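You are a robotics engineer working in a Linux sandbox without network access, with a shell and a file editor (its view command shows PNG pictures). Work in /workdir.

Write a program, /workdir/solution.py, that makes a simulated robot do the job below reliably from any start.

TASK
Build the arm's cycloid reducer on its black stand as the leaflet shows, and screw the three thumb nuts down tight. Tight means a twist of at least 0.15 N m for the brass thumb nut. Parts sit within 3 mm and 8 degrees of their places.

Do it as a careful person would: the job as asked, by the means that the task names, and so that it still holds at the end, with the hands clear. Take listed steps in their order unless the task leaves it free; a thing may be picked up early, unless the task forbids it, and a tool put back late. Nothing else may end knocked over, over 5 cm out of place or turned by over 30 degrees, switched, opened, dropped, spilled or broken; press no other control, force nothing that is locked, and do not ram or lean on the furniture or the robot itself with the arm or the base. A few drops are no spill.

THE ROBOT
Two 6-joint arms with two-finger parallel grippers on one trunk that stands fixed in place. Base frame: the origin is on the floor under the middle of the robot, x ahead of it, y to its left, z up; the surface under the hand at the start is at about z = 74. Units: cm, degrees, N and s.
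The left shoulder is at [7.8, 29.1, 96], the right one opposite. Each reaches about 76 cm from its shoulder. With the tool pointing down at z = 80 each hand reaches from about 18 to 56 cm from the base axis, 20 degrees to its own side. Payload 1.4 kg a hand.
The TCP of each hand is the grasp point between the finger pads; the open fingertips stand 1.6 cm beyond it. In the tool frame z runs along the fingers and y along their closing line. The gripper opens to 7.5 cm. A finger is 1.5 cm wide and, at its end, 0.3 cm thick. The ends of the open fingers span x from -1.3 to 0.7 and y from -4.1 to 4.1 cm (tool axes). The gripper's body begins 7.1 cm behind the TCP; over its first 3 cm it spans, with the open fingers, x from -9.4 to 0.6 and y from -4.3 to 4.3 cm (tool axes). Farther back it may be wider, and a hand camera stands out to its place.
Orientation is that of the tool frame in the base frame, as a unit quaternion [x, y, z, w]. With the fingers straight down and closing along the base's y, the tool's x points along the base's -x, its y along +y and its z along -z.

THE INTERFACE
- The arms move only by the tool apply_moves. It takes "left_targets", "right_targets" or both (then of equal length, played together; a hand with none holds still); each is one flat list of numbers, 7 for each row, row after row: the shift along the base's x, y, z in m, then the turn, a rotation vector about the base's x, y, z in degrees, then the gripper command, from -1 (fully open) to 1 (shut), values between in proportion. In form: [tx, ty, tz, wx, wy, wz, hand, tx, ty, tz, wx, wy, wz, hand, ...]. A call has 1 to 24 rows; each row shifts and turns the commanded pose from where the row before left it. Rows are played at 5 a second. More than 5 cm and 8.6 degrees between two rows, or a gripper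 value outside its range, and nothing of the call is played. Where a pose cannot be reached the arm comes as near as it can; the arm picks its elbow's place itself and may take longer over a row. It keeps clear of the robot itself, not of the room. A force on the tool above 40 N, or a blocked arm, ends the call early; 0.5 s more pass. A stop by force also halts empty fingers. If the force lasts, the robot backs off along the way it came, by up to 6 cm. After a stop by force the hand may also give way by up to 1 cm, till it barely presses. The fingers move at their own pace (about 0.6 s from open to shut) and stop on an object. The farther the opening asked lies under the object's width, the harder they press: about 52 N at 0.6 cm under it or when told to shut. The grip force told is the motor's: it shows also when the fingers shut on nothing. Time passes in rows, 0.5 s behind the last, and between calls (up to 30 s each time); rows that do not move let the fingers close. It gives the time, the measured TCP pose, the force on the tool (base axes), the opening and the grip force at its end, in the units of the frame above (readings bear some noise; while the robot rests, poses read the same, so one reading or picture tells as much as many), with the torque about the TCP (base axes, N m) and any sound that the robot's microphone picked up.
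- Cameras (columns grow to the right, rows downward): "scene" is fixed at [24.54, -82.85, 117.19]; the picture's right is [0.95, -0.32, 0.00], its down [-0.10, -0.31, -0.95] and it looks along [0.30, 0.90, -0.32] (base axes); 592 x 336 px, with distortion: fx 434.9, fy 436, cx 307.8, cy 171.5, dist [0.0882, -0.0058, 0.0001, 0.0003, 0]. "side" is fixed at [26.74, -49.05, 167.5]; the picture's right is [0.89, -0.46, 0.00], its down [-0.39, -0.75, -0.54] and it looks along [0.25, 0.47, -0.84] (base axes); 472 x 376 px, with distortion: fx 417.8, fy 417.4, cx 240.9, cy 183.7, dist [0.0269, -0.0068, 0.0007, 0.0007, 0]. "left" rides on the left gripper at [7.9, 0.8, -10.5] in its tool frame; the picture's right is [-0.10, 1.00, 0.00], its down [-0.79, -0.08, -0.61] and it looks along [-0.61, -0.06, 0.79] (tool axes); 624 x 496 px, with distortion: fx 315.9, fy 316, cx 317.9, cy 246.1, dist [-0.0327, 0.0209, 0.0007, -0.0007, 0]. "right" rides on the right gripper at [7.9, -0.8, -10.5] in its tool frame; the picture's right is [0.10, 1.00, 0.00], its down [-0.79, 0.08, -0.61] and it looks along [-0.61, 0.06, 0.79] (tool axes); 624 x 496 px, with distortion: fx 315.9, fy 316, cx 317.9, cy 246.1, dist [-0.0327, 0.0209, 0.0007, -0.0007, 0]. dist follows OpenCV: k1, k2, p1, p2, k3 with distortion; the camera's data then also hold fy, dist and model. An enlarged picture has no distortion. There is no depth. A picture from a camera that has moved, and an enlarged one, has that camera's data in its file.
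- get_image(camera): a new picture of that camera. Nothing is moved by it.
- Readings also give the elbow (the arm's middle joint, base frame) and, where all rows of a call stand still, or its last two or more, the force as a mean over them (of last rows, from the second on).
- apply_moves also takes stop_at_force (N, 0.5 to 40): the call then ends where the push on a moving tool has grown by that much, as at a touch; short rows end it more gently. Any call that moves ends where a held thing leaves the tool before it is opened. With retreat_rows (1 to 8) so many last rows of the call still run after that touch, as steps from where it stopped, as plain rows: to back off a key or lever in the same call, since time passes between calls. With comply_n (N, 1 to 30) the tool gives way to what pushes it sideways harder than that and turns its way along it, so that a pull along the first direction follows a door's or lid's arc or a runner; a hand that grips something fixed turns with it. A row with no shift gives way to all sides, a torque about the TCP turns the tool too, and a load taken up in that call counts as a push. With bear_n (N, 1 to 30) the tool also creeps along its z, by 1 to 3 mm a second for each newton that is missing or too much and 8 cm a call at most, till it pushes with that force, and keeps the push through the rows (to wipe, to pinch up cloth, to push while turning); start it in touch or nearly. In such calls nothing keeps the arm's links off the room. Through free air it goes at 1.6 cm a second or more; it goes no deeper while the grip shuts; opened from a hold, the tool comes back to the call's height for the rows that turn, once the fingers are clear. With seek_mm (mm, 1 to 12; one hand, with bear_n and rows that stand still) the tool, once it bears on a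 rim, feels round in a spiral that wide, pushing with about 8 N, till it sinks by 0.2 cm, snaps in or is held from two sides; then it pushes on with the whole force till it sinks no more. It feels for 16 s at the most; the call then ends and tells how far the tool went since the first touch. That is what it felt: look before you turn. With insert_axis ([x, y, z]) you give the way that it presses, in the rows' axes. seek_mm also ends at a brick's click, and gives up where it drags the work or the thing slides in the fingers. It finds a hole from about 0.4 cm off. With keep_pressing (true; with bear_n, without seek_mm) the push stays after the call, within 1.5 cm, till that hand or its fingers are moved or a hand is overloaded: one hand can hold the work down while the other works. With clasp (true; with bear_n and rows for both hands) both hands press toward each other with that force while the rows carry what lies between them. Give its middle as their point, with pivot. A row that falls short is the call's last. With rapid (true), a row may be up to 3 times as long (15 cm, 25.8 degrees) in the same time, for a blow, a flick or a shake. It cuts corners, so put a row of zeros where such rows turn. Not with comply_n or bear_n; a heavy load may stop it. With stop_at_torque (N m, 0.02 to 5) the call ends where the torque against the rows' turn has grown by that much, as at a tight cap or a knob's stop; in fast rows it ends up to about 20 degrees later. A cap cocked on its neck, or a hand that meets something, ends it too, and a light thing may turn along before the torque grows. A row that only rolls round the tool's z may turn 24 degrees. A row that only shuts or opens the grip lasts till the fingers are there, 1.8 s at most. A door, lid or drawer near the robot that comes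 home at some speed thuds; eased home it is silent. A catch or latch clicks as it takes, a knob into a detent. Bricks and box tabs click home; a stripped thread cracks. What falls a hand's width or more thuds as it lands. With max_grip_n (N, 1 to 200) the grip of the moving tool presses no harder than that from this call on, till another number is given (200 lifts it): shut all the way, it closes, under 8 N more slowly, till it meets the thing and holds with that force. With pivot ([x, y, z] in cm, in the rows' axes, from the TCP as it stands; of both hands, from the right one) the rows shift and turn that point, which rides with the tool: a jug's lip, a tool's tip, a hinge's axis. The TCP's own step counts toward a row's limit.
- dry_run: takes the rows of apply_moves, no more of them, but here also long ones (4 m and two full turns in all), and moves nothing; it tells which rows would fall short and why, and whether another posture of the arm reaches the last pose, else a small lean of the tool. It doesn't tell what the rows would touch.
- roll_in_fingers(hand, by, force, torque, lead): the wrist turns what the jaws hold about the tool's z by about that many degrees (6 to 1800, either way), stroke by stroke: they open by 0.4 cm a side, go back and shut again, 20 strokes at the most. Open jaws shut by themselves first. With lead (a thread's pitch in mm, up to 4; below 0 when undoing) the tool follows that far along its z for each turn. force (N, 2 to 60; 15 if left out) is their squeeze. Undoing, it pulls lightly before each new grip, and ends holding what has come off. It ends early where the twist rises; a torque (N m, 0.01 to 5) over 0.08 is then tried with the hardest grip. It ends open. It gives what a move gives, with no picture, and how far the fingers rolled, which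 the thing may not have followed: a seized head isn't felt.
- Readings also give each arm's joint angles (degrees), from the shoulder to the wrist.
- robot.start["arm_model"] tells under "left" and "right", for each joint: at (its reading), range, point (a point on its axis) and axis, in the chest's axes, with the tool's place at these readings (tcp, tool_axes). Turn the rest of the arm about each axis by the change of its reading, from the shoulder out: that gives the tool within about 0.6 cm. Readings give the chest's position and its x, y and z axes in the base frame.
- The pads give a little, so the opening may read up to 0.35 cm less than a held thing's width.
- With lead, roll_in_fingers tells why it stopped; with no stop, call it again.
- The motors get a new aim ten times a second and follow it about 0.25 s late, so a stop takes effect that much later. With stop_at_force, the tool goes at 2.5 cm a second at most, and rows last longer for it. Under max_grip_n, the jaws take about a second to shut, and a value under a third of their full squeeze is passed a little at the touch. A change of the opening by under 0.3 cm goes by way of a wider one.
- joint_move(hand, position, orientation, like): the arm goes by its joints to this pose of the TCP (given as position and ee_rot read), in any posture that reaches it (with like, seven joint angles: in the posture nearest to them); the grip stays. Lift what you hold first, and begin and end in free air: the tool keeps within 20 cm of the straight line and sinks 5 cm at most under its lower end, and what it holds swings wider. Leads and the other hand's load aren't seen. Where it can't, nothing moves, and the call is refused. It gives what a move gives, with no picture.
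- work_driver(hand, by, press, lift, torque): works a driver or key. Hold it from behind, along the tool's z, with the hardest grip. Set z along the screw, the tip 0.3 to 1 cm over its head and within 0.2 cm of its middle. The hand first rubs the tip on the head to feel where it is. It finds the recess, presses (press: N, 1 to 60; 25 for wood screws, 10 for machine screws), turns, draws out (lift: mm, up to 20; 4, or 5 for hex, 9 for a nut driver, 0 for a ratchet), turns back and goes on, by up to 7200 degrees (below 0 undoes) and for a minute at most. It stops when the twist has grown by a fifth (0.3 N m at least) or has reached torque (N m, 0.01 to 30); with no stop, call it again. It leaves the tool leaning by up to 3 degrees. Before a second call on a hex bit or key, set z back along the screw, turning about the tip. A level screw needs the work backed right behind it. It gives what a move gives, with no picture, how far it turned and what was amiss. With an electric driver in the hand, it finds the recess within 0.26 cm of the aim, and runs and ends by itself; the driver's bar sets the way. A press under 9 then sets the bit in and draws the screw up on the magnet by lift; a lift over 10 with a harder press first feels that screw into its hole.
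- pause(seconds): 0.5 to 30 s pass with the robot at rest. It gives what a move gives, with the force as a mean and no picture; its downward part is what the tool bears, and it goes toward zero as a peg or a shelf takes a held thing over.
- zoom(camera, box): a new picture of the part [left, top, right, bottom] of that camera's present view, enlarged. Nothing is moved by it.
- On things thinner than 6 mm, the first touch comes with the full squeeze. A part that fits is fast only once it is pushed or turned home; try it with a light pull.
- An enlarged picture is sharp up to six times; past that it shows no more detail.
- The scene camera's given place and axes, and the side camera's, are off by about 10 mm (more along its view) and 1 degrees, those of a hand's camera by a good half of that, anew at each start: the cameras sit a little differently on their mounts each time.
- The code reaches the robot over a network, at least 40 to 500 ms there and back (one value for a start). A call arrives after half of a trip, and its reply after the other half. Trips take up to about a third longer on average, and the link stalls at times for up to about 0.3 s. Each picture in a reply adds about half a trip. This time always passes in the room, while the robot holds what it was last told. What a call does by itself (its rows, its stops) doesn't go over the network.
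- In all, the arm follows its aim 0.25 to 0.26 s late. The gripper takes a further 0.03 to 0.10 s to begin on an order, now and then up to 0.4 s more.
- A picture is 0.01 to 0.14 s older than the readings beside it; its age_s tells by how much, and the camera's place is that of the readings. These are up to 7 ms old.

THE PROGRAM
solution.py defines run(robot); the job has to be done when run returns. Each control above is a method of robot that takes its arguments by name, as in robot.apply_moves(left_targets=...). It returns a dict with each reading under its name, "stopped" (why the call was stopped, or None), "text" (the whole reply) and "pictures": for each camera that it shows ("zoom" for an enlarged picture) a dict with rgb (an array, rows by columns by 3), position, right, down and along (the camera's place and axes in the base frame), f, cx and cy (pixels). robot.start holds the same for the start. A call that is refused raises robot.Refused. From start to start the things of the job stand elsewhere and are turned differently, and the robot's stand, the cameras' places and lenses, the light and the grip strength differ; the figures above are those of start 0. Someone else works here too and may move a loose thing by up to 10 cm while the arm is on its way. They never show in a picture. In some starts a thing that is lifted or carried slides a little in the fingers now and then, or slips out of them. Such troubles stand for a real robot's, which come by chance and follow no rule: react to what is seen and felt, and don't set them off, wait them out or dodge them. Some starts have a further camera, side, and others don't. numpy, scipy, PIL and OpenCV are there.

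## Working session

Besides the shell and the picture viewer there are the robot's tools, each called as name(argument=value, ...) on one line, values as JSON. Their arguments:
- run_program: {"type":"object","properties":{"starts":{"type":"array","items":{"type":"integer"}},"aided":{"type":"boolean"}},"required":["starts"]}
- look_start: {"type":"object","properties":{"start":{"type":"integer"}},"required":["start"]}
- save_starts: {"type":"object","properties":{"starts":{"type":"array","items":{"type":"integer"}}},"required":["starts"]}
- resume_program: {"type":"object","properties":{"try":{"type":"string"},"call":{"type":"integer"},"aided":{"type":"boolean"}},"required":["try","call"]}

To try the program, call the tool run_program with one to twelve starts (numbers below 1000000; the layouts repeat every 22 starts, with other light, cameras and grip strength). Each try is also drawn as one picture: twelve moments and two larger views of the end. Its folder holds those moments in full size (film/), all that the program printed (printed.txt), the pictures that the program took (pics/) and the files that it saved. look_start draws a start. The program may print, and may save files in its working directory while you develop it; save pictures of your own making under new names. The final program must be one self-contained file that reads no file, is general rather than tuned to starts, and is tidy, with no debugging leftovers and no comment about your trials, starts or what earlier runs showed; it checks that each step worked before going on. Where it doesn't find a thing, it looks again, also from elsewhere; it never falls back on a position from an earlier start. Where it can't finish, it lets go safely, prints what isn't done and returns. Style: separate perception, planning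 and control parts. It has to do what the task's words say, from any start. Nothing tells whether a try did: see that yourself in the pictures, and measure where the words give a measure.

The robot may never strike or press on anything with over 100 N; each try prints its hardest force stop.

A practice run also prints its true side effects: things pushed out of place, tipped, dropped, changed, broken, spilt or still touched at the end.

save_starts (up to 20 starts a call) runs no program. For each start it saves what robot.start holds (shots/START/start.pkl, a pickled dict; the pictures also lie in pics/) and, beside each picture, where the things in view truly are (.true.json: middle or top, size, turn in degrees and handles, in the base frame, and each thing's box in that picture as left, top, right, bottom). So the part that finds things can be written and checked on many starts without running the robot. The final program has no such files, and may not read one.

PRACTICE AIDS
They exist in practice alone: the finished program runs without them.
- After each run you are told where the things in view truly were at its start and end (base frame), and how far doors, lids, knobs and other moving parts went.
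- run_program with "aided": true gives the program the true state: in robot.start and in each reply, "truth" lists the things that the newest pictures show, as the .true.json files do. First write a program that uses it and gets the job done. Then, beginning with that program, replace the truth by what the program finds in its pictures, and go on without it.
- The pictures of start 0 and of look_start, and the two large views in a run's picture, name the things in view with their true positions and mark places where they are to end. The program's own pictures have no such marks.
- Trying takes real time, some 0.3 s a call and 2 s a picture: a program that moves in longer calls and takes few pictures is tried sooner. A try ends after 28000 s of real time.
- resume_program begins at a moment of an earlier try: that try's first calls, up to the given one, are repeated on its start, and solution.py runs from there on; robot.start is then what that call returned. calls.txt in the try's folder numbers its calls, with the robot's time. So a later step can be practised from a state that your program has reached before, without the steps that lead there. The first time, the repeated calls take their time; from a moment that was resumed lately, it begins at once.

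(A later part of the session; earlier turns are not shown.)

```bash
cd /workdir && cat src/36_detect.py
```

```text
class Part:
    """One part, with its pose in the base frame as it was last seen."""
    hemmed_in = False  #dev

    def __init__(self, kind, frame, support=0.0):
        self.kind, self.frame, self.support = kind, frame, support
        self.hemmed_in = False  # so closely that the fingers can only take it by its top

    @property
    def centre(self):
        return carry(self.frame, EZ * self.kind.height / 2)

    @property
    def lying(self):
        return abs(self.frame[2, 2]) < 0.5

    @property
    def foot(self):
        """The point under its centre at the height of its lowest point."""
        cosine = min(abs(self.frame[2, 2]), 1)
        aslant = self.kind.radius * np.sqrt(1 - cosine ** 2) if cosine < 0.995 else 0
        return self.centre - EZ * (cosine * self.kind.height / 2 + aslant)

    @property
    def yaw(self):
        return heading(self.frame[:, 2 if self.lying else 0])

    def settle(self, eye, level):
        """Moves it along the line of sight till it rests on that level."""
        sight = self.centre - eye
        self.frame = shifted(self.frame, sight * (level - self.foot[2]) / sight[2])


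class Chart:
    """A level grid of square cells; its pictures have x along the columns and y along the rows."""

    def __init__(self, low, high, cell):
        self.low, self.cell = np.array(low[:2], float), cell
        self.places = np.stack(np.meshgrid(*(np.arange(a, b, cell) for a, b in zip(self.low, high))), -1)

    def cells(self, points):
        cells = np.round((np.asarray(points)[..., :2] - self.low) / self.cell).astype(int)
        return tuple(cells[..., axis].clip(0, self.places.shape[1 - axis] - 1) for axis in (1, 0))

    def points(self, height):
        return np.dstack([self.places, np.full(self.places.shape[:2], height)])

    def pixels(self, view, height):
        return view.project(self.points(height)).astype(np.float32)

    def annulus(self, inner, outer):
        reach = int(outer / self.cell) + 1
        radii = np.hypot(*np.mgrid[-reach:reach + 1, -reach:reach + 1]) * self.cell
        return ((radii >= inner) & (radii <= outer)).astype(np.uint8)

    def share(self, mask, inner, outer):
        """For each cell, the share of a ring around it that the mask fills."""
        kernel = self.annulus(inner, outer).astype(np.float32)
        return cv2.filter2D(mask.astype(np.float32), -1, kernel / kernel.sum(), borderType=cv2.BORDER_CONSTANT)


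def tones_of(colours):
    """Redness, blueness and lightness on a logarithmic scale."""
    red, green, blue = np.moveaxis(np.log(colours + 8), -1, 0)
    return np.stack([red - green, blue - green, green], -1)


def grey_by_table(colours):
    """Roughly the tone that steel has in a picture, from that of the table, its greenest large surface."""
    tones = tones_of(colours)
    red, blue, _ = tones.T
    greenness = -red - blue - 2 * np.maximum(red - blue, 0)
    low, high = np.percentile(greenness, [75, 92])
    return np.median(tones[(greenness >= low) & (greenness <= high)], 0) + (0.21, -0.01, 0)


def grey_by_pins(view, stand):
    """The tone of steel, from the tops of the stand's pins."""
    return np.median(tones_of(view.colours(view.project(carry(stand, PINS + PIN_TOP * EZ)))), 0)


def colour_masks(colours, grey, valid=True):
    """Sorts pixels by their tone next to that of steel."""
    red, blue, light = np.moveaxis(tones_of(cv2.GaussianBlur(colours, (0, 0), 0.7)) - grey, -1, 0)
    warm = red - blue > 0.2
    masks = {"table": (red < -0.1) & (red > -0.45) & (np.abs(blue - 0.01) < 0.09) & (light > -0.9),
             "warm": warm, "blue": blue > 0.13,
             "white": (np.abs(red) < 0.1) & ~warm & (blue < 0.13) & (light > -0.35),
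             "dark": (red > -0.17) & ~warm & (light < -0.25)}
    return {name: mask & valid for name, mask in masks.items()}


def has_colour(view, part, grey):
    """Whether the side of a part that faces up has its kind's colour."""
    kind, around = part.kind, toward(np.arange(12) * np.pi / 6)
    top = carry(part.frame, np.mean(kind.face) * around + kind.height * EZ)
    colours = view.colours(view.project([part.centre + 0.25 * around if part.lying else top]))
    return colour_masks(colours, grey)[kind.colour].mean() > 0.45


def peaks(score, floor, apart, most):
    """Rows and columns of the highest peaks of a score."""
    score, found = score.astype(np.float32), []
    while len(found) < most and score.max() > floor:
        row, column = np.unravel_index(score.argmax(), score.shape)
        found.append((row, column))
        cv2.circle(score, (int(column), int(row)), int(apart), 0, -1)
    return found


def dark_squares(view, others):
    """Scores and places of what may be the stand: dark patches of its size with the table around them."""
    chart, level = Chart((5, -80), (90, 80), 0.5), TABLE + PLATE_HEIGHT
    colours, valid = view.colours(chart.pixels(view, level)), view.sees(chart.points(level), others)
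    masks = colour_masks(colours, grey_by_table(colours[valid]), valid)
    score = chart.share(masks["dark"], 0, 8.5) * np.sqrt(chart.share(masks["table"], 12, 16).clip(0))
    score -= chart.share(masks["dark"], 11.5, 14) + (length(chart.places) > 72)
    return [(score[cell], np.r_[chart.places[cell], level]) for cell in peaks(score, 0.15, 24, 2)]


def recognise_stand(view, shape, place, others):
    """The stand's pose in a view that has it near the given place, however it is turned."""
    sight = unit(place - view.eye)
    frames = [guess for yaw in np.arange(0, 90, 3) * DEG for nod in np.array([-4, 0, 4]) * DEG
              for guess in at_depths(view, pose(turn(unit(np.cross(sight, EZ)) * nod) @ turn(EZ * yaw), place),
                                     (-3, -1.5, 0, 1.5, 3))]
    spread = leeway(1.5, 0.1, 0.1)
    square = locate(view, shape, frames, 130, spread, others, shrink=3, keep=5).frame
    fits = [refine(view, shape, square @ upright((0, 0, 0), yaw), spread, others) for yaw in np.arange(4) * np.pi / 2]
    note("stand", [f.support for f in fits])  #dev
    return max(fits, key=lambda fit: fit.support)


def sight_stand(view, shape, stand, others):
    """Fits the stand, with what is on it, near where it is expected."""
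    scale = view.focus / length(stand[:3, 3] - view.eye)
    for slack in (0.5, 1.5):
        fit = locate(view, shape, at_depths(view, stand, np.arange(-slack, slack + 0.1, 0.25)), 1.2 * slack * scale,
                     leeway(slack, 0.3 * DEG, 0.3 * DEG), others, shrink=3)
        if fit.support > 0.35:
            break
    return fit


def fit_part(view, kind, frame, slack, others=(), tilt=1 * DEG, depth=None):
    """Fits a part that lies within slack of the pose, however it is turned about its axis."""
    distance = length(frame[:3, 3] - view.eye)
    scale = view.focus / distance
    shrink = int(np.clip(round(scale / 35), 1, 3))
    depth = slack if depth is None else depth
    steps = int(depth * scale * min(kind.radius, 3) / distance / shrink + 0.5)
    offsets = np.linspace(-depth, depth, 2 * steps + 1) if steps else [0]
    yaws = np.arange(-4, 5) * 2 * np.pi / 9 / kind.fold if kind.fold and not kind.marks else [0]
    frames = [guess for yaw in yaws for guess in at_depths(view, frame @ upright((0, 0, 0), yaw), offsets)]
    spread = leeway(max(depth, 0.2), tilt, 5 * DEG if kind.fold else 0)
    fit = locate(view, kind.core, frames, slack * scale, spread, others, shrink, keep=3)
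    if kind.marks and fit.support > 0.25:
        turned = [refine(view, kind.shape, guess, spread, others)
                  for guess in best_turns(view, kind.marks, fit.frame, 2 * np.pi / kind.fold, others)]
        fit.frame = max(turned, key=lambda other: other.support).frame
    return fit


def fit_held(view, part, fingers):
    """Fits a part between the fingers, where it may have slid or tipped."""
    fit = fit_part(view, part.kind, part.frame, 0.6, [fingers], tilt=0.1 * DEG)
    centre, axis = upright(part.centre), fingers[1][:3, 1]
    for angle in np.array([0] if fit.support > 0.5 else [0, -15, 15]) * DEG:
        tipped = centre @ pose(turn(axis * angle)) @ inverse(centre) @ part.frame
        other = fit_part(view, part.kind, tipped, 0.9, [fingers], tilt=5 * DEG)
        fit = other if other.support > fit.support + 0.04 else fit
    return fit


class Patch:
    """What a view shows of a level surface, rectified."""

    def __init__(self, view, centre, others, grey, reach=20):
        self.view, self.level, self.others, self.grey = view, centre[2], others, grey
        self.chart = Chart(centre - reach, centre + reach, 0.07)
        pixels = self.chart.pixels(view, self.level)
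        self.valid = view.shows(pixels)
        colours = view.colours(pixels)
        self.masks = colour_masks(colours, grey, self.valid)
        self.grain = edge_directions(colours) * self.valid[..., None]

    def circles(self, radius):
        """For each cell, how well edges form a circle around it."""
        reach = int(radius / self.chart.cell) + 2
        y, x = np.mgrid[-reach:reach + 1, -reach:reach + 1].astype(np.float32)
        ring = np.clip(1 - np.abs(np.hypot(x, y) - radius / self.chart.cell), 0, 1)
        ring /= ring.sum() * np.maximum(x * x + y * y, 1)
        return sum(cv2.filter2D(self.grain[..., index], -1, ring * pattern)
                   for index, pattern in enumerate((x * x - y * y, 2 * x * y)))

    def standing(self, kind):
        """Poses at which a part of this kind may stand."""
        eye = self.view.eye
        growth = (eye[2] - self.level) / (eye[2] - self.level - kind.height)
        inner, outer = np.array(kind.face) * growth
        rims = {CAM: [outer], DISC: [inner]}.get(kind, [inner, outer])
        colour = self.chart.share(self.masks[kind.colour], inner, outer)
        score = np.mean([self.circles(rim) for rim in rims], 0) * np.clip(colour / 0.6, 0, 1)
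        return [upright(np.r_[eye[:2] + (self.chart.places[cell] - eye[:2]) / growth, self.level])
                for cell in peaks(score, 0.15, outer / self.chart.cell, kind.count + 3)]

    def blobs(self, colour):
        """Middle and heading of each blob of that colour that is as large as a small part."""
        mask = cv2.morphologyEx(self.masks[colour].astype(np.uint8), cv2.MORPH_CLOSE, self.chart.annulus(0, 0.3))
        for contour in cv2.findContours(mask, cv2.RETR_EXTERNAL, cv2.CHAIN_APPROX_SIMPLE)[0]:
            if 0.6 < cv2.contourArea(contour) * self.chart.cell ** 2 < 8:
                middle = cv2.minAreaRect(contour)[0]
                yield np.r_[self.chart.low + np.array(middle) * self.chart.cell, self.level]

    def parts(self):
        """The parts that stand or lie in view."""
        view, others, found = self.view, self.others, []
        for kind in KINDS:
            for frame in self.standing(kind):
                fit = fit_part(view, kind, frame, 0.25, others, depth=0.3)
                found.append(Part(kind, fit.frame, fit.support))
        found = distinct(part for part in found if part.support > 0.4 and has_colour(view, part, self.grey))
        for kind in (ROLLER, SPACER):
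            for middle in self.blobs(kind.colour):
                centre = view.on_level(view.project(middle), self.level + kind.radius)
                if all(length(part.centre - centre) > part.kind.radius + 0.4 or part.support < 0.55 for part in found):
                    fit = fit_lying(view, kind, centre, 0.5, others)
                    lying = Part(kind, fit.frame, fit.support)
                    found += [lying] if has_colour(view, lying, self.grey) else []
        return distinct(part for part in found if part.support > 0.45 and top_shown(view, part, others))


def fit_lying(view, kind, centre, slack, others=(), headings=np.arange(0, 180, 7.5) * DEG):
    """Fits a part that lies on its side."""
    frames = [upright(centre, yaw) @ pose(turn(EY * np.pi / 2), -EX * kind.height / 2) for yaw in headings]
    scale = view.focus / length(centre - view.eye)
    shrink = int(np.clip(round(scale / 35), 1, 3))
    guesses = [guess for frame in frames for guess in at_depths(view, frame, np.linspace(-0.7, 0.7, 3) * slack)]
    return locate(view, kind.core, guesses, slack * scale, leeway(slack, (6 * DEG, DEG), 0), others, shrink, keep=3)


def top_shown(view, part, others):
    rim = part.kind.face[1] * toward(np.arange(8) * np.pi / 4) + EZ * part.kind.height
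    return view.sees(carry(part.frame, rim), others).all()


def distinct(parts):
    """Of parts that would take the same room, keeps the best supported."""
    kept = []
    for part in sorted(parts, key=lambda part: -part.support - 0.08 * min(part.kind.radius, 2.6)):
        if all(length((part.centre - other.centre)[:2]) > 0.8 * (part.kind.width + other.kind.width) / 2
               for other in kept):
            kept.append(part)
    return kept


class Scene:
    """All that is known of the table: the stand, the parts on and around it, and the ground between them."""

    def __init__(self):
        self.stand = None
        self.eccentric = self.disc_yaw = None
        self.fitted, self.loose, self.doubtful = [], [], []
        self.shunned = []  # orientations of the hand in which the present step has failed
        self.chart = Chart((-20, -100), (110, 100), 0.4)
        self.seen, self.searched, self.bare, self.covered = np.zeros((4,) + self.chart.places.shape[:2], bool)
        self.map_ground()

    def assembly(self, without=None):
        """The stand's shape with the parts that are on it; their poses are in the stand's frame."""
        shape = stand_shape()
        for part in self.fitted:
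            if part is not without:
                shape.add(part.kind.shape, part.frame, edges=part.kind not in GEAR)
        return shape

    def set_gear(self, cam_yaw, disc_yaw=None):
        """Notes how the cam and the disc are turned; left to itself, the disc meshes with the pins."""
        self.eccentric = ECCENTRICITY * toward(cam_yaw)
        self.disc_yaw = np.pi - cam_yaw / DISC.fold if disc_yaw is None else disc_yaw
        for part in self.fitted:
            if part.kind in GEAR:
                part.frame = upright(self.eccentric, self.disc_yaw if part.kind is DISC else cam_yaw)

    def seat(self, part):
        self.fitted.append(part)
        self.set_gear(heading(self.eccentric), self.disc_yaw)

    def spare(self, kind):
        return [part for part in self.loose if part.kind is kind]

    def missing(self, kind):
        return kind.count - sum(part.kind is kind for part in self.fitted + self.loose)

    def forget(self, place, radius):
        """Has the table round a place searched anew."""
        self.searched &= length(self.chart.places - place[:2]) > radius
        for part in self.loose:
            if length((part.foot - place)[:2]) < radius:
                part.support = 0.3

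    def over_stand(self, part):
        return np.abs(carry(inverse(self.stand), part.foot)[:2]).max() < 8.2

    def fixtures(self):
        return [(self.assembly(), self.stand), (Shape().block(box_corners(*BEAM)), np.eye(4))]

    def around(self, part):
        """The things that may hide a loose part."""
        return self.fixtures() + [(other.kind.shape, other.frame) for other in self.loose
                                  if other is not part and length(other.foot - part.foot) < 12]

    def take_in(self, patch, parts):
        """Notes the parts in a patch of the table, and where something else covers it."""
        explained = np.zeros(patch.valid.shape, np.uint8)
        outlines = [carry(self.stand, box_corners((-9.5, -9.5, -PLATE_HEIGHT), (9.5, 9.5, 1)))]
        for part in self.loose + parts:
            rim = (part.kind.radius + 0.5) * toward(np.arange(12) * np.pi / 6)
            outlines.append(carry(part.frame, np.vstack([rim, rim + EZ * part.kind.height])))
        for points in outlines:
            shadow = patch.view.on_level(patch.view.project(points), TABLE)[:, :2]
            if patch.view.sees(points, ()).any():
                cells = ((shadow - patch.chart.low) / patch.chart.cell).clip(-3000, 3000)
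                cv2.fillConvexPoly(explained, cv2.convexHull(cells.astype(np.int32)), 1)
        cells = patch.chart.cells(self.chart.places)
        shown = length(patch.chart.places[cells] - self.chart.places) < 0.1
        shown &= patch.view.sees(self.chart.points(TABLE), patch.others)
        self.seen |= shown
        self.searched |= self.chart.share(shown & patch.view.sees(self.chart.points(TABLE + 2.5), ()), 0, 1.6) > 0.97
        bare = shown & (patch.chart.share(patch.masks["table"], 0, 0.3)[cells] > 0.8)
        self.bare |= bare
        self.covered |= shown & ~patch.masks["table"][cells] & (explained[cells] == 0)
        self.map_ground()
        empty = self.chart.share(bare, 0, 2) > 0.98
        tray = self.chart.share(self.ground > TABLE, 1.5, 3) > 0.3
        for part in parts:
            part.settle(patch.view.eye, TABLE + TRAY_HEIGHT * tray[self.chart.cells(part.foot)])
        parts = distinct(parts + [part for part in self.loose + self.doubtful if not empty[self.chart.cells(part.foot)]])
        self.doubtful = [part for part in parts if self.beyond[self.chart.cells(part.foot)]]
        self.loose = [part for part in parts if part not in self.doubtful]

    def map_ground(self):
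        """Sets the ground's height. An island in the bare table is flat like a tray; what lies beyond may be tall."""
        def opened(mask, radius):
            return cv2.morphologyEx(mask.astype(np.uint8), cv2.MORPH_OPEN, self.chart.annulus(0, radius))

        distances = length(self.chart.places) - (50 if self.stand is None else length(self.stand[:2, 3]))
        unknown = ~self.seen & (distances > 15)
        _, labels = cv2.connectedComponents(opened((self.seen & ~self.bare & (distances > 0)) | unknown, 5.5))
        self.beyond = (self.chart.share(labels == labels[-1, -1], 0, 2) > 0.01) & ~self.bare
        covered = opened((self.covered & ~self.bare) | unknown, 0.9)
        depth = cv2.distanceTransform(self.beyond.astype(np.uint8), cv2.DIST_L2, 3) * self.chart.cell
        self.ground = TABLE + np.where(self.beyond & ((covered > 0) | (depth > 5)),
                                       np.minimum(6 + 2 * depth, 28), covered * TRAY_HEIGHT)
```

```bash
cd /workdir && cat src/40_plan.py
```

```text
# ======================================================================================
# Planning
# ======================================================================================

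TILTS = np.arange(-32, 69, 2) * DEG
YAWS = np.arange(42) * 2 * np.pi / 42 - np.pi / 2
HAND_AXES = np.array([[hand_axes(yaw, tilt) for yaw in YAWS] for tilt in TILTS])
PINCH = np.array([0, 0, 1.0])
WIDEST = 7.5


class Seat:
    """A place on the stand for a part of one kind; heights are those of the part's underside.

    entry: the height at which the part meets what it has to slip over. release: the height at which
    the fingers let go. slack: how far off its place it may be as it enters.
    """

    def __init__(self, kind, place, yaw, entry, slack, release=None):
        self.kind, self.frame, self.entry, self.slack = kind, upright(place, yaw), entry, slack
        self.height = self.frame[2, 3]
        self.release = self.height if release is None else release

    def at(self, height):
        return shifted(self.frame, EZ * (height - self.height))


def open_seats(scene):
    """The seats that are still empty, in the leaflet's order.

    The rollers begin where they turn the disc into mesh most easily; the studs are taken from the far side.
    """
    eccentric, disc_yaw = scene.eccentric, scene.disc_yaw
    pins = sorted(PINS, key=lambda pin: abs(abs(wrap(heading(pin) - heading(eccentric))) - 62 * DEG))
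    studs = sorted(STUDS, key=lambda stud: -length(carry(scene.stand, stud)))
    seats = [Seat(CAM, eccentric, heading(eccentric), SPIGOT_TOP, 0.1),
             Seat(SMALL_BEARING, eccentric, 0, CAM.height, 0.07),
             Seat(DISC, eccentric, disc_yaw, SMALL_BEARING.height, 0.09, release=0.4),
             *(Seat(ROLLER, pin, 0, PIN_TOP, 0.1, release=0.55) for pin in pins),
             Seat(FLANGE, 0.265 * EZ, disc_yaw, 1.565, 0.11),
             Seat(LARGE_BEARING, 1.4 * EZ, 0, 4.565, 0.12, release=1.6),
             *(Seat(SPACER, stud, 0, STUD_TOP, 0.11) for stud in studs),
             Seat(COVER, SPACER.height * EZ, 0, STUD_TOP, 0.11),
             *(Seat(NUT, stud + THREAD_START * EZ, 0, STUD_TOP, 0.09) for stud in studs)]
    return [seat for seat in seats
            if not any(part.kind is seat.kind and length(part.foot - seat.frame[:3, 3]) < 1 for part in scene.fitted)]


class Obstacles:
    """What the hand has to keep off: upright boxes with rounded corners, on a map of the ground's height."""

    def __init__(self, scene, without=None):
        self.chart, self.ground, self.shunned = scene.chart, scene.ground, scene.shunned
        boxes = [(*BEAM.mean(0)[:2], 0, *(BEAM[1] - BEAM[0])[:2] / 2 - 0.5, 0.5, BEAM[1, 2])]
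        boxes += [(6, y, 0, 0, 0, 6, 100) for y in (30, -30)]
        shape = Shape()
        if scene.stand is not None:
            shape.add(scene.assembly(without), scene.stand, edges=False)
            boxes += [(*scene.stand[:2, 3], heading(scene.stand[:, 0]), half, half, 0.5, top)
                      for half, top in ((7.4, TABLE + PLATE_HEIGHT), (8.6, TABLE + 1))]
        for part in scene.loose:
            if part is not without and part.lying:
                boxes.append((*part.foot[:2], part.yaw, part.kind.height / 2 - 0.3, part.kind.radius - 0.3, 0.3,
                              part.foot[2] + 2 * part.kind.radius))
            elif part is not without:
                shape.add(part.kind.shape, upright(part.foot, part.yaw), edges=False)
        columns = np.unique(shape.tubes[:, [0, 1, 3, 5]], axis=0)
        self.boxes = np.array(boxes + [(x, y, 0, 0, 0, radius, top) for x, y, radius, top in columns])

    def _near(self, points, reach):
        """For each box, the points within reach of it, how far beside it they are and how far above."""
        low, high = points.min(0) - reach, points.max(0) + reach
        for x, y, yaw, half_x, half_y, radius, top in self.boxes:
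            size = np.hypot(half_x, half_y) + radius
            if top > low[2] and low[0] - size < x < high[0] + size and low[1] - size < y < high[1] + size:
                index = np.nonzero(points[:, 2] < top + reach)[0]
                local = np.abs((points[index, :2] - (x, y)) @ turn(EZ * yaw)[:2, :2]) - (half_x, half_y)
                yield index, length(local.clip(0)) + local.max(1).clip(None, 0) - radius, points[index, 2] - top

    def clearance(self, points, ground=True):
        flat = points.reshape(-1, 3)
        free = flat[:, 2] - ground * self.ground[self.chart.cells(flat)]
        for index, beside, above in self._near(flat, 2):
            free[index] = np.minimum(free[index], np.maximum(beside, above))
        return free.reshape(points.shape[:-1])

    def lift(self, points, margin):
        """How far each point has to rise to pass over everything by the margin."""
        flat = points.reshape(-1, 3)
        free = flat[:, 2] - self.ground[self.chart.cells(flat)]
        by_beam = length(flat[:, :2] - flat[:, :2].clip(*BEAM[:, :2])) < 4.5
        free[by_beam] = np.minimum(free, flat[:, 2] - BEAM[1, 2] - 2.5)[by_beam]
        for index, beside, above in self._near(flat, margin):
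            free[index] = np.minimum(free[index], np.where(beside < margin, above, np.inf))
        return np.maximum(margin - free, 0).reshape(points.shape[:-1])


def poses_of(axes, places):
    tools = np.zeros(axes.shape[:-2] + (4, 4))
    tools[..., :3, :3], tools[..., :3, 3], tools[..., 3, 3] = axes, places, 1
    return tools


def swept(tools, points):
    """Points of the tool's frame at each of several poses."""
    return points @ np.swapaxes(tools[..., :3, :3], -1, -2) + tools[..., None, :3, 3]


def grasps(part):
    """The tool poses, by tilt and yaw, that pinch a part where it is.

    A hand that lies flat to reach far takes the part higher up and nearer, to keep its camera off the table.
    """
    kind, axes = part.kind, turn(EZ * part.yaw) @ HAND_AXES
    flat = ((TILTS - 48 * DEG) / (10 * DEG)).clip(0, 1)
    heights = kind.grip_height + flat * min(kind.height - kind.grip_height - 0.7, 1)
    setbacks = flat * min(0.1 * kind.width, 0.4)
    if part.lying:
        heights, setbacks = np.full(len(TILTS), 0.2), 0.25 * kind.height * np.sign(TILTS)
    elif part.hemmed_in:
        heights = np.full(len(TILTS), kind.height - 0.55)
    lowest_tip = (axes[..., 2, :] @ (FINGERTIP - PINCH).T).min(-1, keepdims=True)
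    pinch = part.foot + EZ * (heights[:, None, None] - lowest_tip) - setbacks[:, None, None] * toward(part.yaw + YAWS)
    return poses_of(axes, pinch - axes @ PINCH)


def opening_for(kind, hemmed_in=False):
    return min(kind.width + (1.0 if hemmed_in else 1.6), WIDEST)


def stretch_costs(joints):
    elbow = -joints[..., 2] / DEG
    return 1.5 * (elbow / 30 - 1).clip(0) ** 2 + ((elbow - 50) / 6).clip(0) ** 2


def off_body(points):
    """How far points are from the robot's own body."""
    return np.min([length(points - points.clip(*box)) for box in (BEAM, TRUNK)], 0)


def posture_costs(model, tools, obstacles, gap, watched=PINCH):
    """How awkward each tool pose is, with the camera watching a point of the tool's frame."""
    joints = model.rough_joints(tools)
    room = model.kinematics.room(joints)
    costs, usable = np.full(room.shape, np.inf), room > 3 * DEG
    if usable.any():
        points, berths = hand_points(gap, model.mount)
        skin = swept(tools[usable], points)
        shortfall = (berths - obstacles.clearance(skin)).max(-1).clip(0)
        crowded = (4 - off_body(skin[:, ::3]).min(-1)).clip(0)
        sight_line = np.linspace(watched, model.mount[:3, 3], 24)[2:]
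        blocked = obstacles.clearance(swept(tools[usable], sight_line)).min(-1) < 0.3
        cramped = (1 - room[usable] / (20 * DEG)).clip(0)
        twisted = length(joints[usable][:, 4:] / (60 * DEG, 80 * DEG))
        costs[usable] = (40 * shortfall + 0.5 * crowded ** 2 + 2 * blocked + 3 * cramped ** 2 + twisted ** 2
                         + stretch_costs(joints[usable]))
    for axes in obstacles.shunned:
        costs += 1.5 * np.exp(-((tools[..., :3, :3] - axes) ** 2).sum((-1, -2)) / (25 * DEG) ** 2)
    return costs


def grasp_costs(model, part, obstacles, gap):
    tools = grasps(part)
    costs = posture_costs(model, tools, obstacles, gap) + ((TILTS[:, None] - 14 * DEG) / (35 * DEG)) ** 2
    raised = model.rough_joints(upright(5 * EZ) @ tools)
    costs += np.where(model.kinematics.room(raised) > 3 * DEG, stretch_costs(raised), np.inf)
    if part.lying:
        askew = np.abs(wrap(YAWS, np.pi))
        costs += np.where(askew < 25 * DEG, (askew / (8 * DEG)) ** 2, np.inf)
    elif part.kind is DISC:
        costs[:, np.arange(len(YAWS)) % 3 > 0] = np.inf
    return costs


def pick_costs(models, part, obstacles):
    """For each hand, the costs of the grasps of a loose part; notes whether it is hemmed in."""
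    def costs(hemmed_in):
        part.hemmed_in = hemmed_in
        return {hand: grasp_costs(model, part, obstacles, opening_for(part.kind, hemmed_in)) + 4 * hemmed_in
                for hand, model in models.items()}

    roomy = costs(False)
    tight = costs(True) if np.min(list(roomy.values())) > 7 else roomy
    part.hemmed_in = np.min(list(tight.values())) < np.min(list(roomy.values()))
    return tight if part.hemmed_in else roomy


def seat_costs(model, scene, seat, obstacles):
    """Costs of the grasps at a seat. The flange is held more aslant, so that the camera sees its pins."""
    part = Part(seat.kind, scene.stand @ seat.at(seat.release))
    least, most = DEG * np.array((28, 34) if seat.kind is FLANGE else (4, 26))
    off_tilt = (TILTS - TILTS.clip(least, most))[:, None] / ((5 if seat.kind is FLANGE else 9) * DEG)
    return grasp_costs(model, part, obstacles, seat.kind.width + 0.7) + np.minimum(off_tilt ** 2, 2 * abs(off_tilt))


def carry_costs(first, last, fold):
    """Costs of taking a part with one grasp and leaving it with another, by its turn, the tilt and the first yaw."""
    count = len(YAWS)
    period = count // (fold or count)
    last = np.tile(last.reshape(len(last), -1, period).min(1), count // period)
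    return np.array([first + np.roll(last, -turns, 1) for turns in range(period)])


class Carry:
    """One move of a part: to its seat, to a pose of the tool over a spot where it is set down, or by a push."""

    def __init__(self, cost, part, hand=None, grasp=None, spot=None, push=None):
        self.cost, self.part, self.hand, self.grasp, self.spot, self.push = cost, part, hand, grasp, spot, push


def free_spots(scene, obstacles, kind, bases, count=3):
    """Bare places on the table, handy to arms that stand at the given bases."""
    places = scene.chart.places
    level = np.dstack([places, np.full(places.shape[:2], TABLE + 0.5)])
    free = scene.bare.copy()
    free[free] = obstacles.clearance(level[free]) > 0.2
    room = cv2.distanceTransform(free.astype(np.uint8), cv2.DIST_L2, 5) * scene.chart.cell - kind.radius
    score = 100 + 2 * np.minimum(room, 4.5) - sum(((length(places - base[:2]) - 42) / 7) ** 2 for base in bases)
    return [np.r_[places[cell], TABLE] for cell in peaks(score * (room > 1.5), 1, 4 / scene.chart.cell, count)]


def plan_carry(models, scene, parts, seat):
    """The best next carry that brings one of the parts to the seat or closer to it."""
    everything = Obstacles(scene)
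    placing = {hand: seat_costs(model, scene, seat, everything) for hand, model in models.items()}
    picking = {(part, hand): costs for part in parts
               for hand, costs in pick_costs(models, part, Obstacles(scene, part)).items()}
    options = [Carry(np.inf, parts[0])]
    for part, hand in picking:
        if not part.lying:
            costs = carry_costs(picking[part, hand], placing[hand], part.kind.fold)[0]
            options.append(Carry(costs.min(), part, hand, grasps(part)[np.unravel_index(costs.argmin(), costs.shape)]))
    detour = 3.0
    part = min(picking, key=lambda key: picking[key].min() + 5 * key[0].lying)[0]
    easiest = min(picking[part, hand].min() for hand in models)
    sweep = plan_push(models, scene, part) if easiest > 13 and part.kind is not COVER else options[0]
    if sweep.cost + 8 < easiest:
        note("plan push", part.kind.name, part.foot, easiest, sweep.cost, sweep.hand, sweep.push)  #dev
        return sweep
    if min(option.cost for option in options) > easiest + min(costs.min() for costs in placing.values()) + detour:
        for hands in itertools.product(models, repeat=2):
            if picking[part, hands[0]].min() + placing[hands[1]].min() + detour < min(o.cost for o in options):
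                options += relays(models, scene, part, hands, picking[part, hands[0]] + detour, placing[hands[1]])
    note("plan", seat.kind.name, [(o.hand, o.cost, o.spot is not None) for o in sorted(options, key=lambda o: o.cost)[:3]], [(h, c.min()) for h, c in placing.items()])  #dev
    return min(options, key=lambda option: option.cost)


def relays(models, scene, part, hands, picking, placing):
    """Carries by the first hand to spots from which the second can take the part to its seat.

    A part that lies on its side is stood up on the way by tilting the hand.
    """
    kind, obstacles = part.kind, Obstacles(scene, part)
    for spot in free_spots(scene, obstacles, kind, [models[hand].kinematics.base for hand in hands]):
        standing = Part(kind, upright(spot))
        tools = grasps(standing)
        leaving, taking = (posture_costs(models[hand], tools, obstacles, opening_for(kind)) for hand in hands)
        onward = carry_costs(placing, taking, kind.fold).min((1, 2), keepdims=True)
        for tipping in (-43, -40, 40, 43) if part.lying else (0,):
            tilts = np.arange(len(TILTS)) + tipping
            tipped = np.where(((tilts >= 0) & (tilts < len(TILTS)))[:, None], np.roll(leaving, -tipping, 0), np.inf)
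            costs = carry_costs(picking, tipped, kind.fold) + onward - 0.5 * (abs(tipping) > 40)
            if np.isfinite(costs.min()):
                turns, tilt, yaw = np.unravel_index(costs.argmin(), costs.shape)
                yaws = (yaw + np.arange(turns, len(YAWS), len(costs))) % len(YAWS)
                axes = tools[tilt + tipping, yaws[tipped[tilt, yaws].argmin()], :3, :3]
                yield Carry(costs.min(), part, hands[0], grasps(part)[tilt, yaw], pose(axes, spot))


def plan_push(models, scene, part):
    """How the lower finger of the open, rolled hand best sweeps a part that cannot be pinched to where it can be."""
    kind, obstacles, best = part.kind, Obstacles(scene, part), Carry(np.inf, part)
    radius = max(kind.radius, part.lying * kind.height / 2)
    rim = part.foot + radius * toward(YAWS) + 0.5 * EZ
    waist = part.foot + min(2 * (part.centre - part.foot)[2] - 0.6, 0.85) * EZ
    for swing, side, (hand, model) in itertools.product(sorted(range(-66, 67, 6), key=abs), (1, -1), models.items()):
        yaw = heading(part.foot - model.kinematics.base) + swing * DEG
        way, corner = toward(yaw + side * np.pi / 2), FINGERTIP[0] - side * WIDEST / 2 * EY
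        axes = np.array([hand_axes(yaw, tilt * DEG, side * roll * DEG)
                         for tilt in range(20, 75, 2) for roll in range(0, 91, 6)])
        tools = poses_of(axes, waist + radius * (0.3 * toward(yaw) - way) - axes @ corner)
        costs, toll = posture_costs(model, tools, obstacles, WIDEST, corner), 0
        for distance in range(2, 13, 2):
            moved = Part(kind, shifted(part.frame, distance * way))
            toll += 0.3 + 6 * (obstacles.clearance(rim + distance * way).min() < 0.1)
            if costs.min() + toll > min(best.cost, 60):
                break
            costs = np.maximum(costs, posture_costs(model, upright(distance * way) @ tools, obstacles, WIDEST, corner))
            onward = min(grasp_costs(other, moved, obstacles, opening_for(kind)).min() for other in models.values())
            if costs.min() + toll + onward / 2 < best.cost:
                best = Carry(costs.min() + toll + onward / 2, part, hand, tools[costs.argmin()], push=distance * way)
    return best


def hover(model, obstacles, part, grasp):
    """The lowest pose over a grasp from which the camera sees the top of the part."""
    kind, outward = part.kind, toward(heading(part.foot - model.kinematics.base))
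    lowest = shifted(grasp, EZ * (max(kind.height - kind.grip_height, 1.2) + 2.2))
    rim = 2 * part.centre - part.foot + min(kind.radius, 1) * toward(YAWS[::7])
    for extra in range(0, 11, 2):
        tool = shifted(lowest, extra * (EZ + 0.25 * outward))
        sight_lines = np.linspace(rim, (tool @ model.mount)[:3, 3], 24)[1:]
        if (obstacles.clearance(sight_lines) > 0).all(0).mean() > 0.7 and model.kinematics.room(model.joints(tool)) > 0:
            return tool
    return lowest


def resting_spot(model, scene, tool, load):
    """Where and how the hand can set down what it holds without tilting it."""
    obstacles, options = Obstacles(scene), []
    for spot in free_spots(scene, obstacles, load.kind, [model.kinematics.base]):
        tools = np.array([upright(spot, yaw) for yaw in YAWS]) @ shifted(tool, -Part(load.kind, tool @ load.frame).foot)
        costs = posture_costs(model, tools, obstacles, opening_for(load.kind))
        options.append((costs.min(), pose(tools[costs.argmin(), :3, :3], spot)))
    if not options:
        raise Setback("there is no free place on the table")
    return min(options, key=lambda option: option[0])[1]


def best_turn(model, scene, seat, held):
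    """Of the turns about its axis that leave a held part fit for its seat, the one that suits the arm."""
    count = seat.kind.fold or 60
    turns = np.array([upright((0, 0, 0), yaw) for yaw in np.arange(count) * 2 * np.pi / count])
    costs = sum(posture_costs(model, scene.stand @ seat.at(height) @ turns @ inverse(held), Obstacles(scene),
                              seat.kind.width + 0.7) for height in (seat.release, seat.entry + 1.8))
    note("best turn", costs.min() / 2)  #dev
    return turns[costs.argmin()] if np.isfinite(costs.min()) else None


def plan_stroke(models, scene, nut):
    """The hand and the run of tool poses, about the origin, that best turn a nut clockwise on its stud."""
    seated, options = Part(NUT, scene.stand @ upright(np.r_[nut.foot[:2], THREAD_END])), []
    for hand, model in models.items():
        costs = grasp_costs(model, seated, Obstacles(scene, nut), opening_for(NUT))
        gains = np.where(costs < 6, 4.5 - costs, -1000)
        totals = np.cumsum([np.roll(gains, step, 1) for step in range(24)], 0)
        steps, tilt, first = np.unravel_index(totals.argmax(), totals.shape)
        options.append((totals.max(), hand, upright(-seated.foot) @ grasps(seated)[tilt, first - np.arange(steps + 1)]))
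        note("stroke", hand, totals.max(), steps, TILTS[tilt] / DEG)  #dev
    return max(options, key=lambda option: option[0])[1:]


def viewpoint(model, obstacles, target, distance, tilt=5 * DEG, swing=0.0, roll=0.0):
    """Cost and tool pose of a view of the target over the fingers, as near to the wish as the arm allows."""
    ray = unit(np.array([0, (105 - LENS[1][1]) / LENS[0], 1]))
    watched = carry(model.mount, distance * ray)
    tilts, swings = np.arange(-20, 56, 5) * DEG, np.arange(-60, 61, 15) * DEG
    bearing = heading(target - model.kinematics.base)
    axes = np.array([[hand_axes(bearing + s, t, roll) for s in swings] for t in tilts])
    tools = poses_of(axes, target - axes @ watched)
    costs = posture_costs(model, tools, obstacles, WIDEST, watched)
    costs += ((tilts[:, None] - tilt) / (12 * DEG)) ** 2 + ((swings - swing) / (25 * DEG)) ** 2
    costs += 3 * obstacles.lift(swept(tools, hand_points(WIDEST, model.mount)[0]), 2).max(-1)
    return costs.min(), tools[np.unravel_index(costs.argmin(), costs.shape)]


def route(model, obstacles, start, goal, points):
    """Legs of joint angles (up, across, down) that take points of the tool's frame over all obstacles."""
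    path = np.linspace(start, goal, int(np.abs(goal - start).max() / (3 * DEG)) + 2)
    tools = np.array([model.tool(joints) for joints in path])
    lifts = obstacles.lift(swept(tools, points), 1.8).max(1).clip(0, 20)
    lifts = np.minimum(np.maximum.accumulate(np.r_[lifts[1:], 0].clip(lifts)),
                       np.maximum.accumulate(np.r_[0, lifts[:-1]].clip(lifts)[::-1])[::-1])
    raised = np.array([model.joints(shifted(tool, EZ * lift)) for tool, lift in zip(tools, lifts)])
    if model.kinematics.room(raised).min() < DEG:
        offsets = tools[:, :3, 3] - model.kinematics.base
        span = np.hypot(length(offsets[:, :2]) - 2, offsets[:, 2])
        angles = np.arcsin(((offsets[:, 2] + 1.3 * lifts) / span).clip(-1, 1)) - np.arcsin(offsets[:, 2] / span)
        raised = path - np.outer(angles, np.eye(6)[1])
    return [raised[:1]] * int(lifts[0] > 0.3) + [raised[1:]] + [path[-1:]] * int(lifts[-1] > 0)


def paced(kinematics, waypoints, pace):
    """Joint angles row by row along the waypoints, starting and ending gently."""
    tools = [kinematics.forward(joints) for joints in waypoints]
    steps = np.array([difference(*pair) for pair in zip(tools, tools[1:])])
    rows = np.max([length(steps[:, :3]) / 4, length(steps[:, 3:]) / (6.5 * DEG),
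                   np.abs(np.diff(waypoints, axis=0)).max(1) / (10 * DEG)], 0) / pace + 1e-6
    count = int(np.ceil(rows.sum() + 1.2))
    speeds = np.minimum(0.4 * np.minimum(np.arange(count) + 1, count - np.arange(count)) ** 2, 1)
    progress = np.cumsum(speeds) / speeds.sum() * rows.sum()
    return np.array([np.interp(progress, np.r_[0, np.cumsum(rows)], column) for column in np.transpose(waypoints)]).T
```

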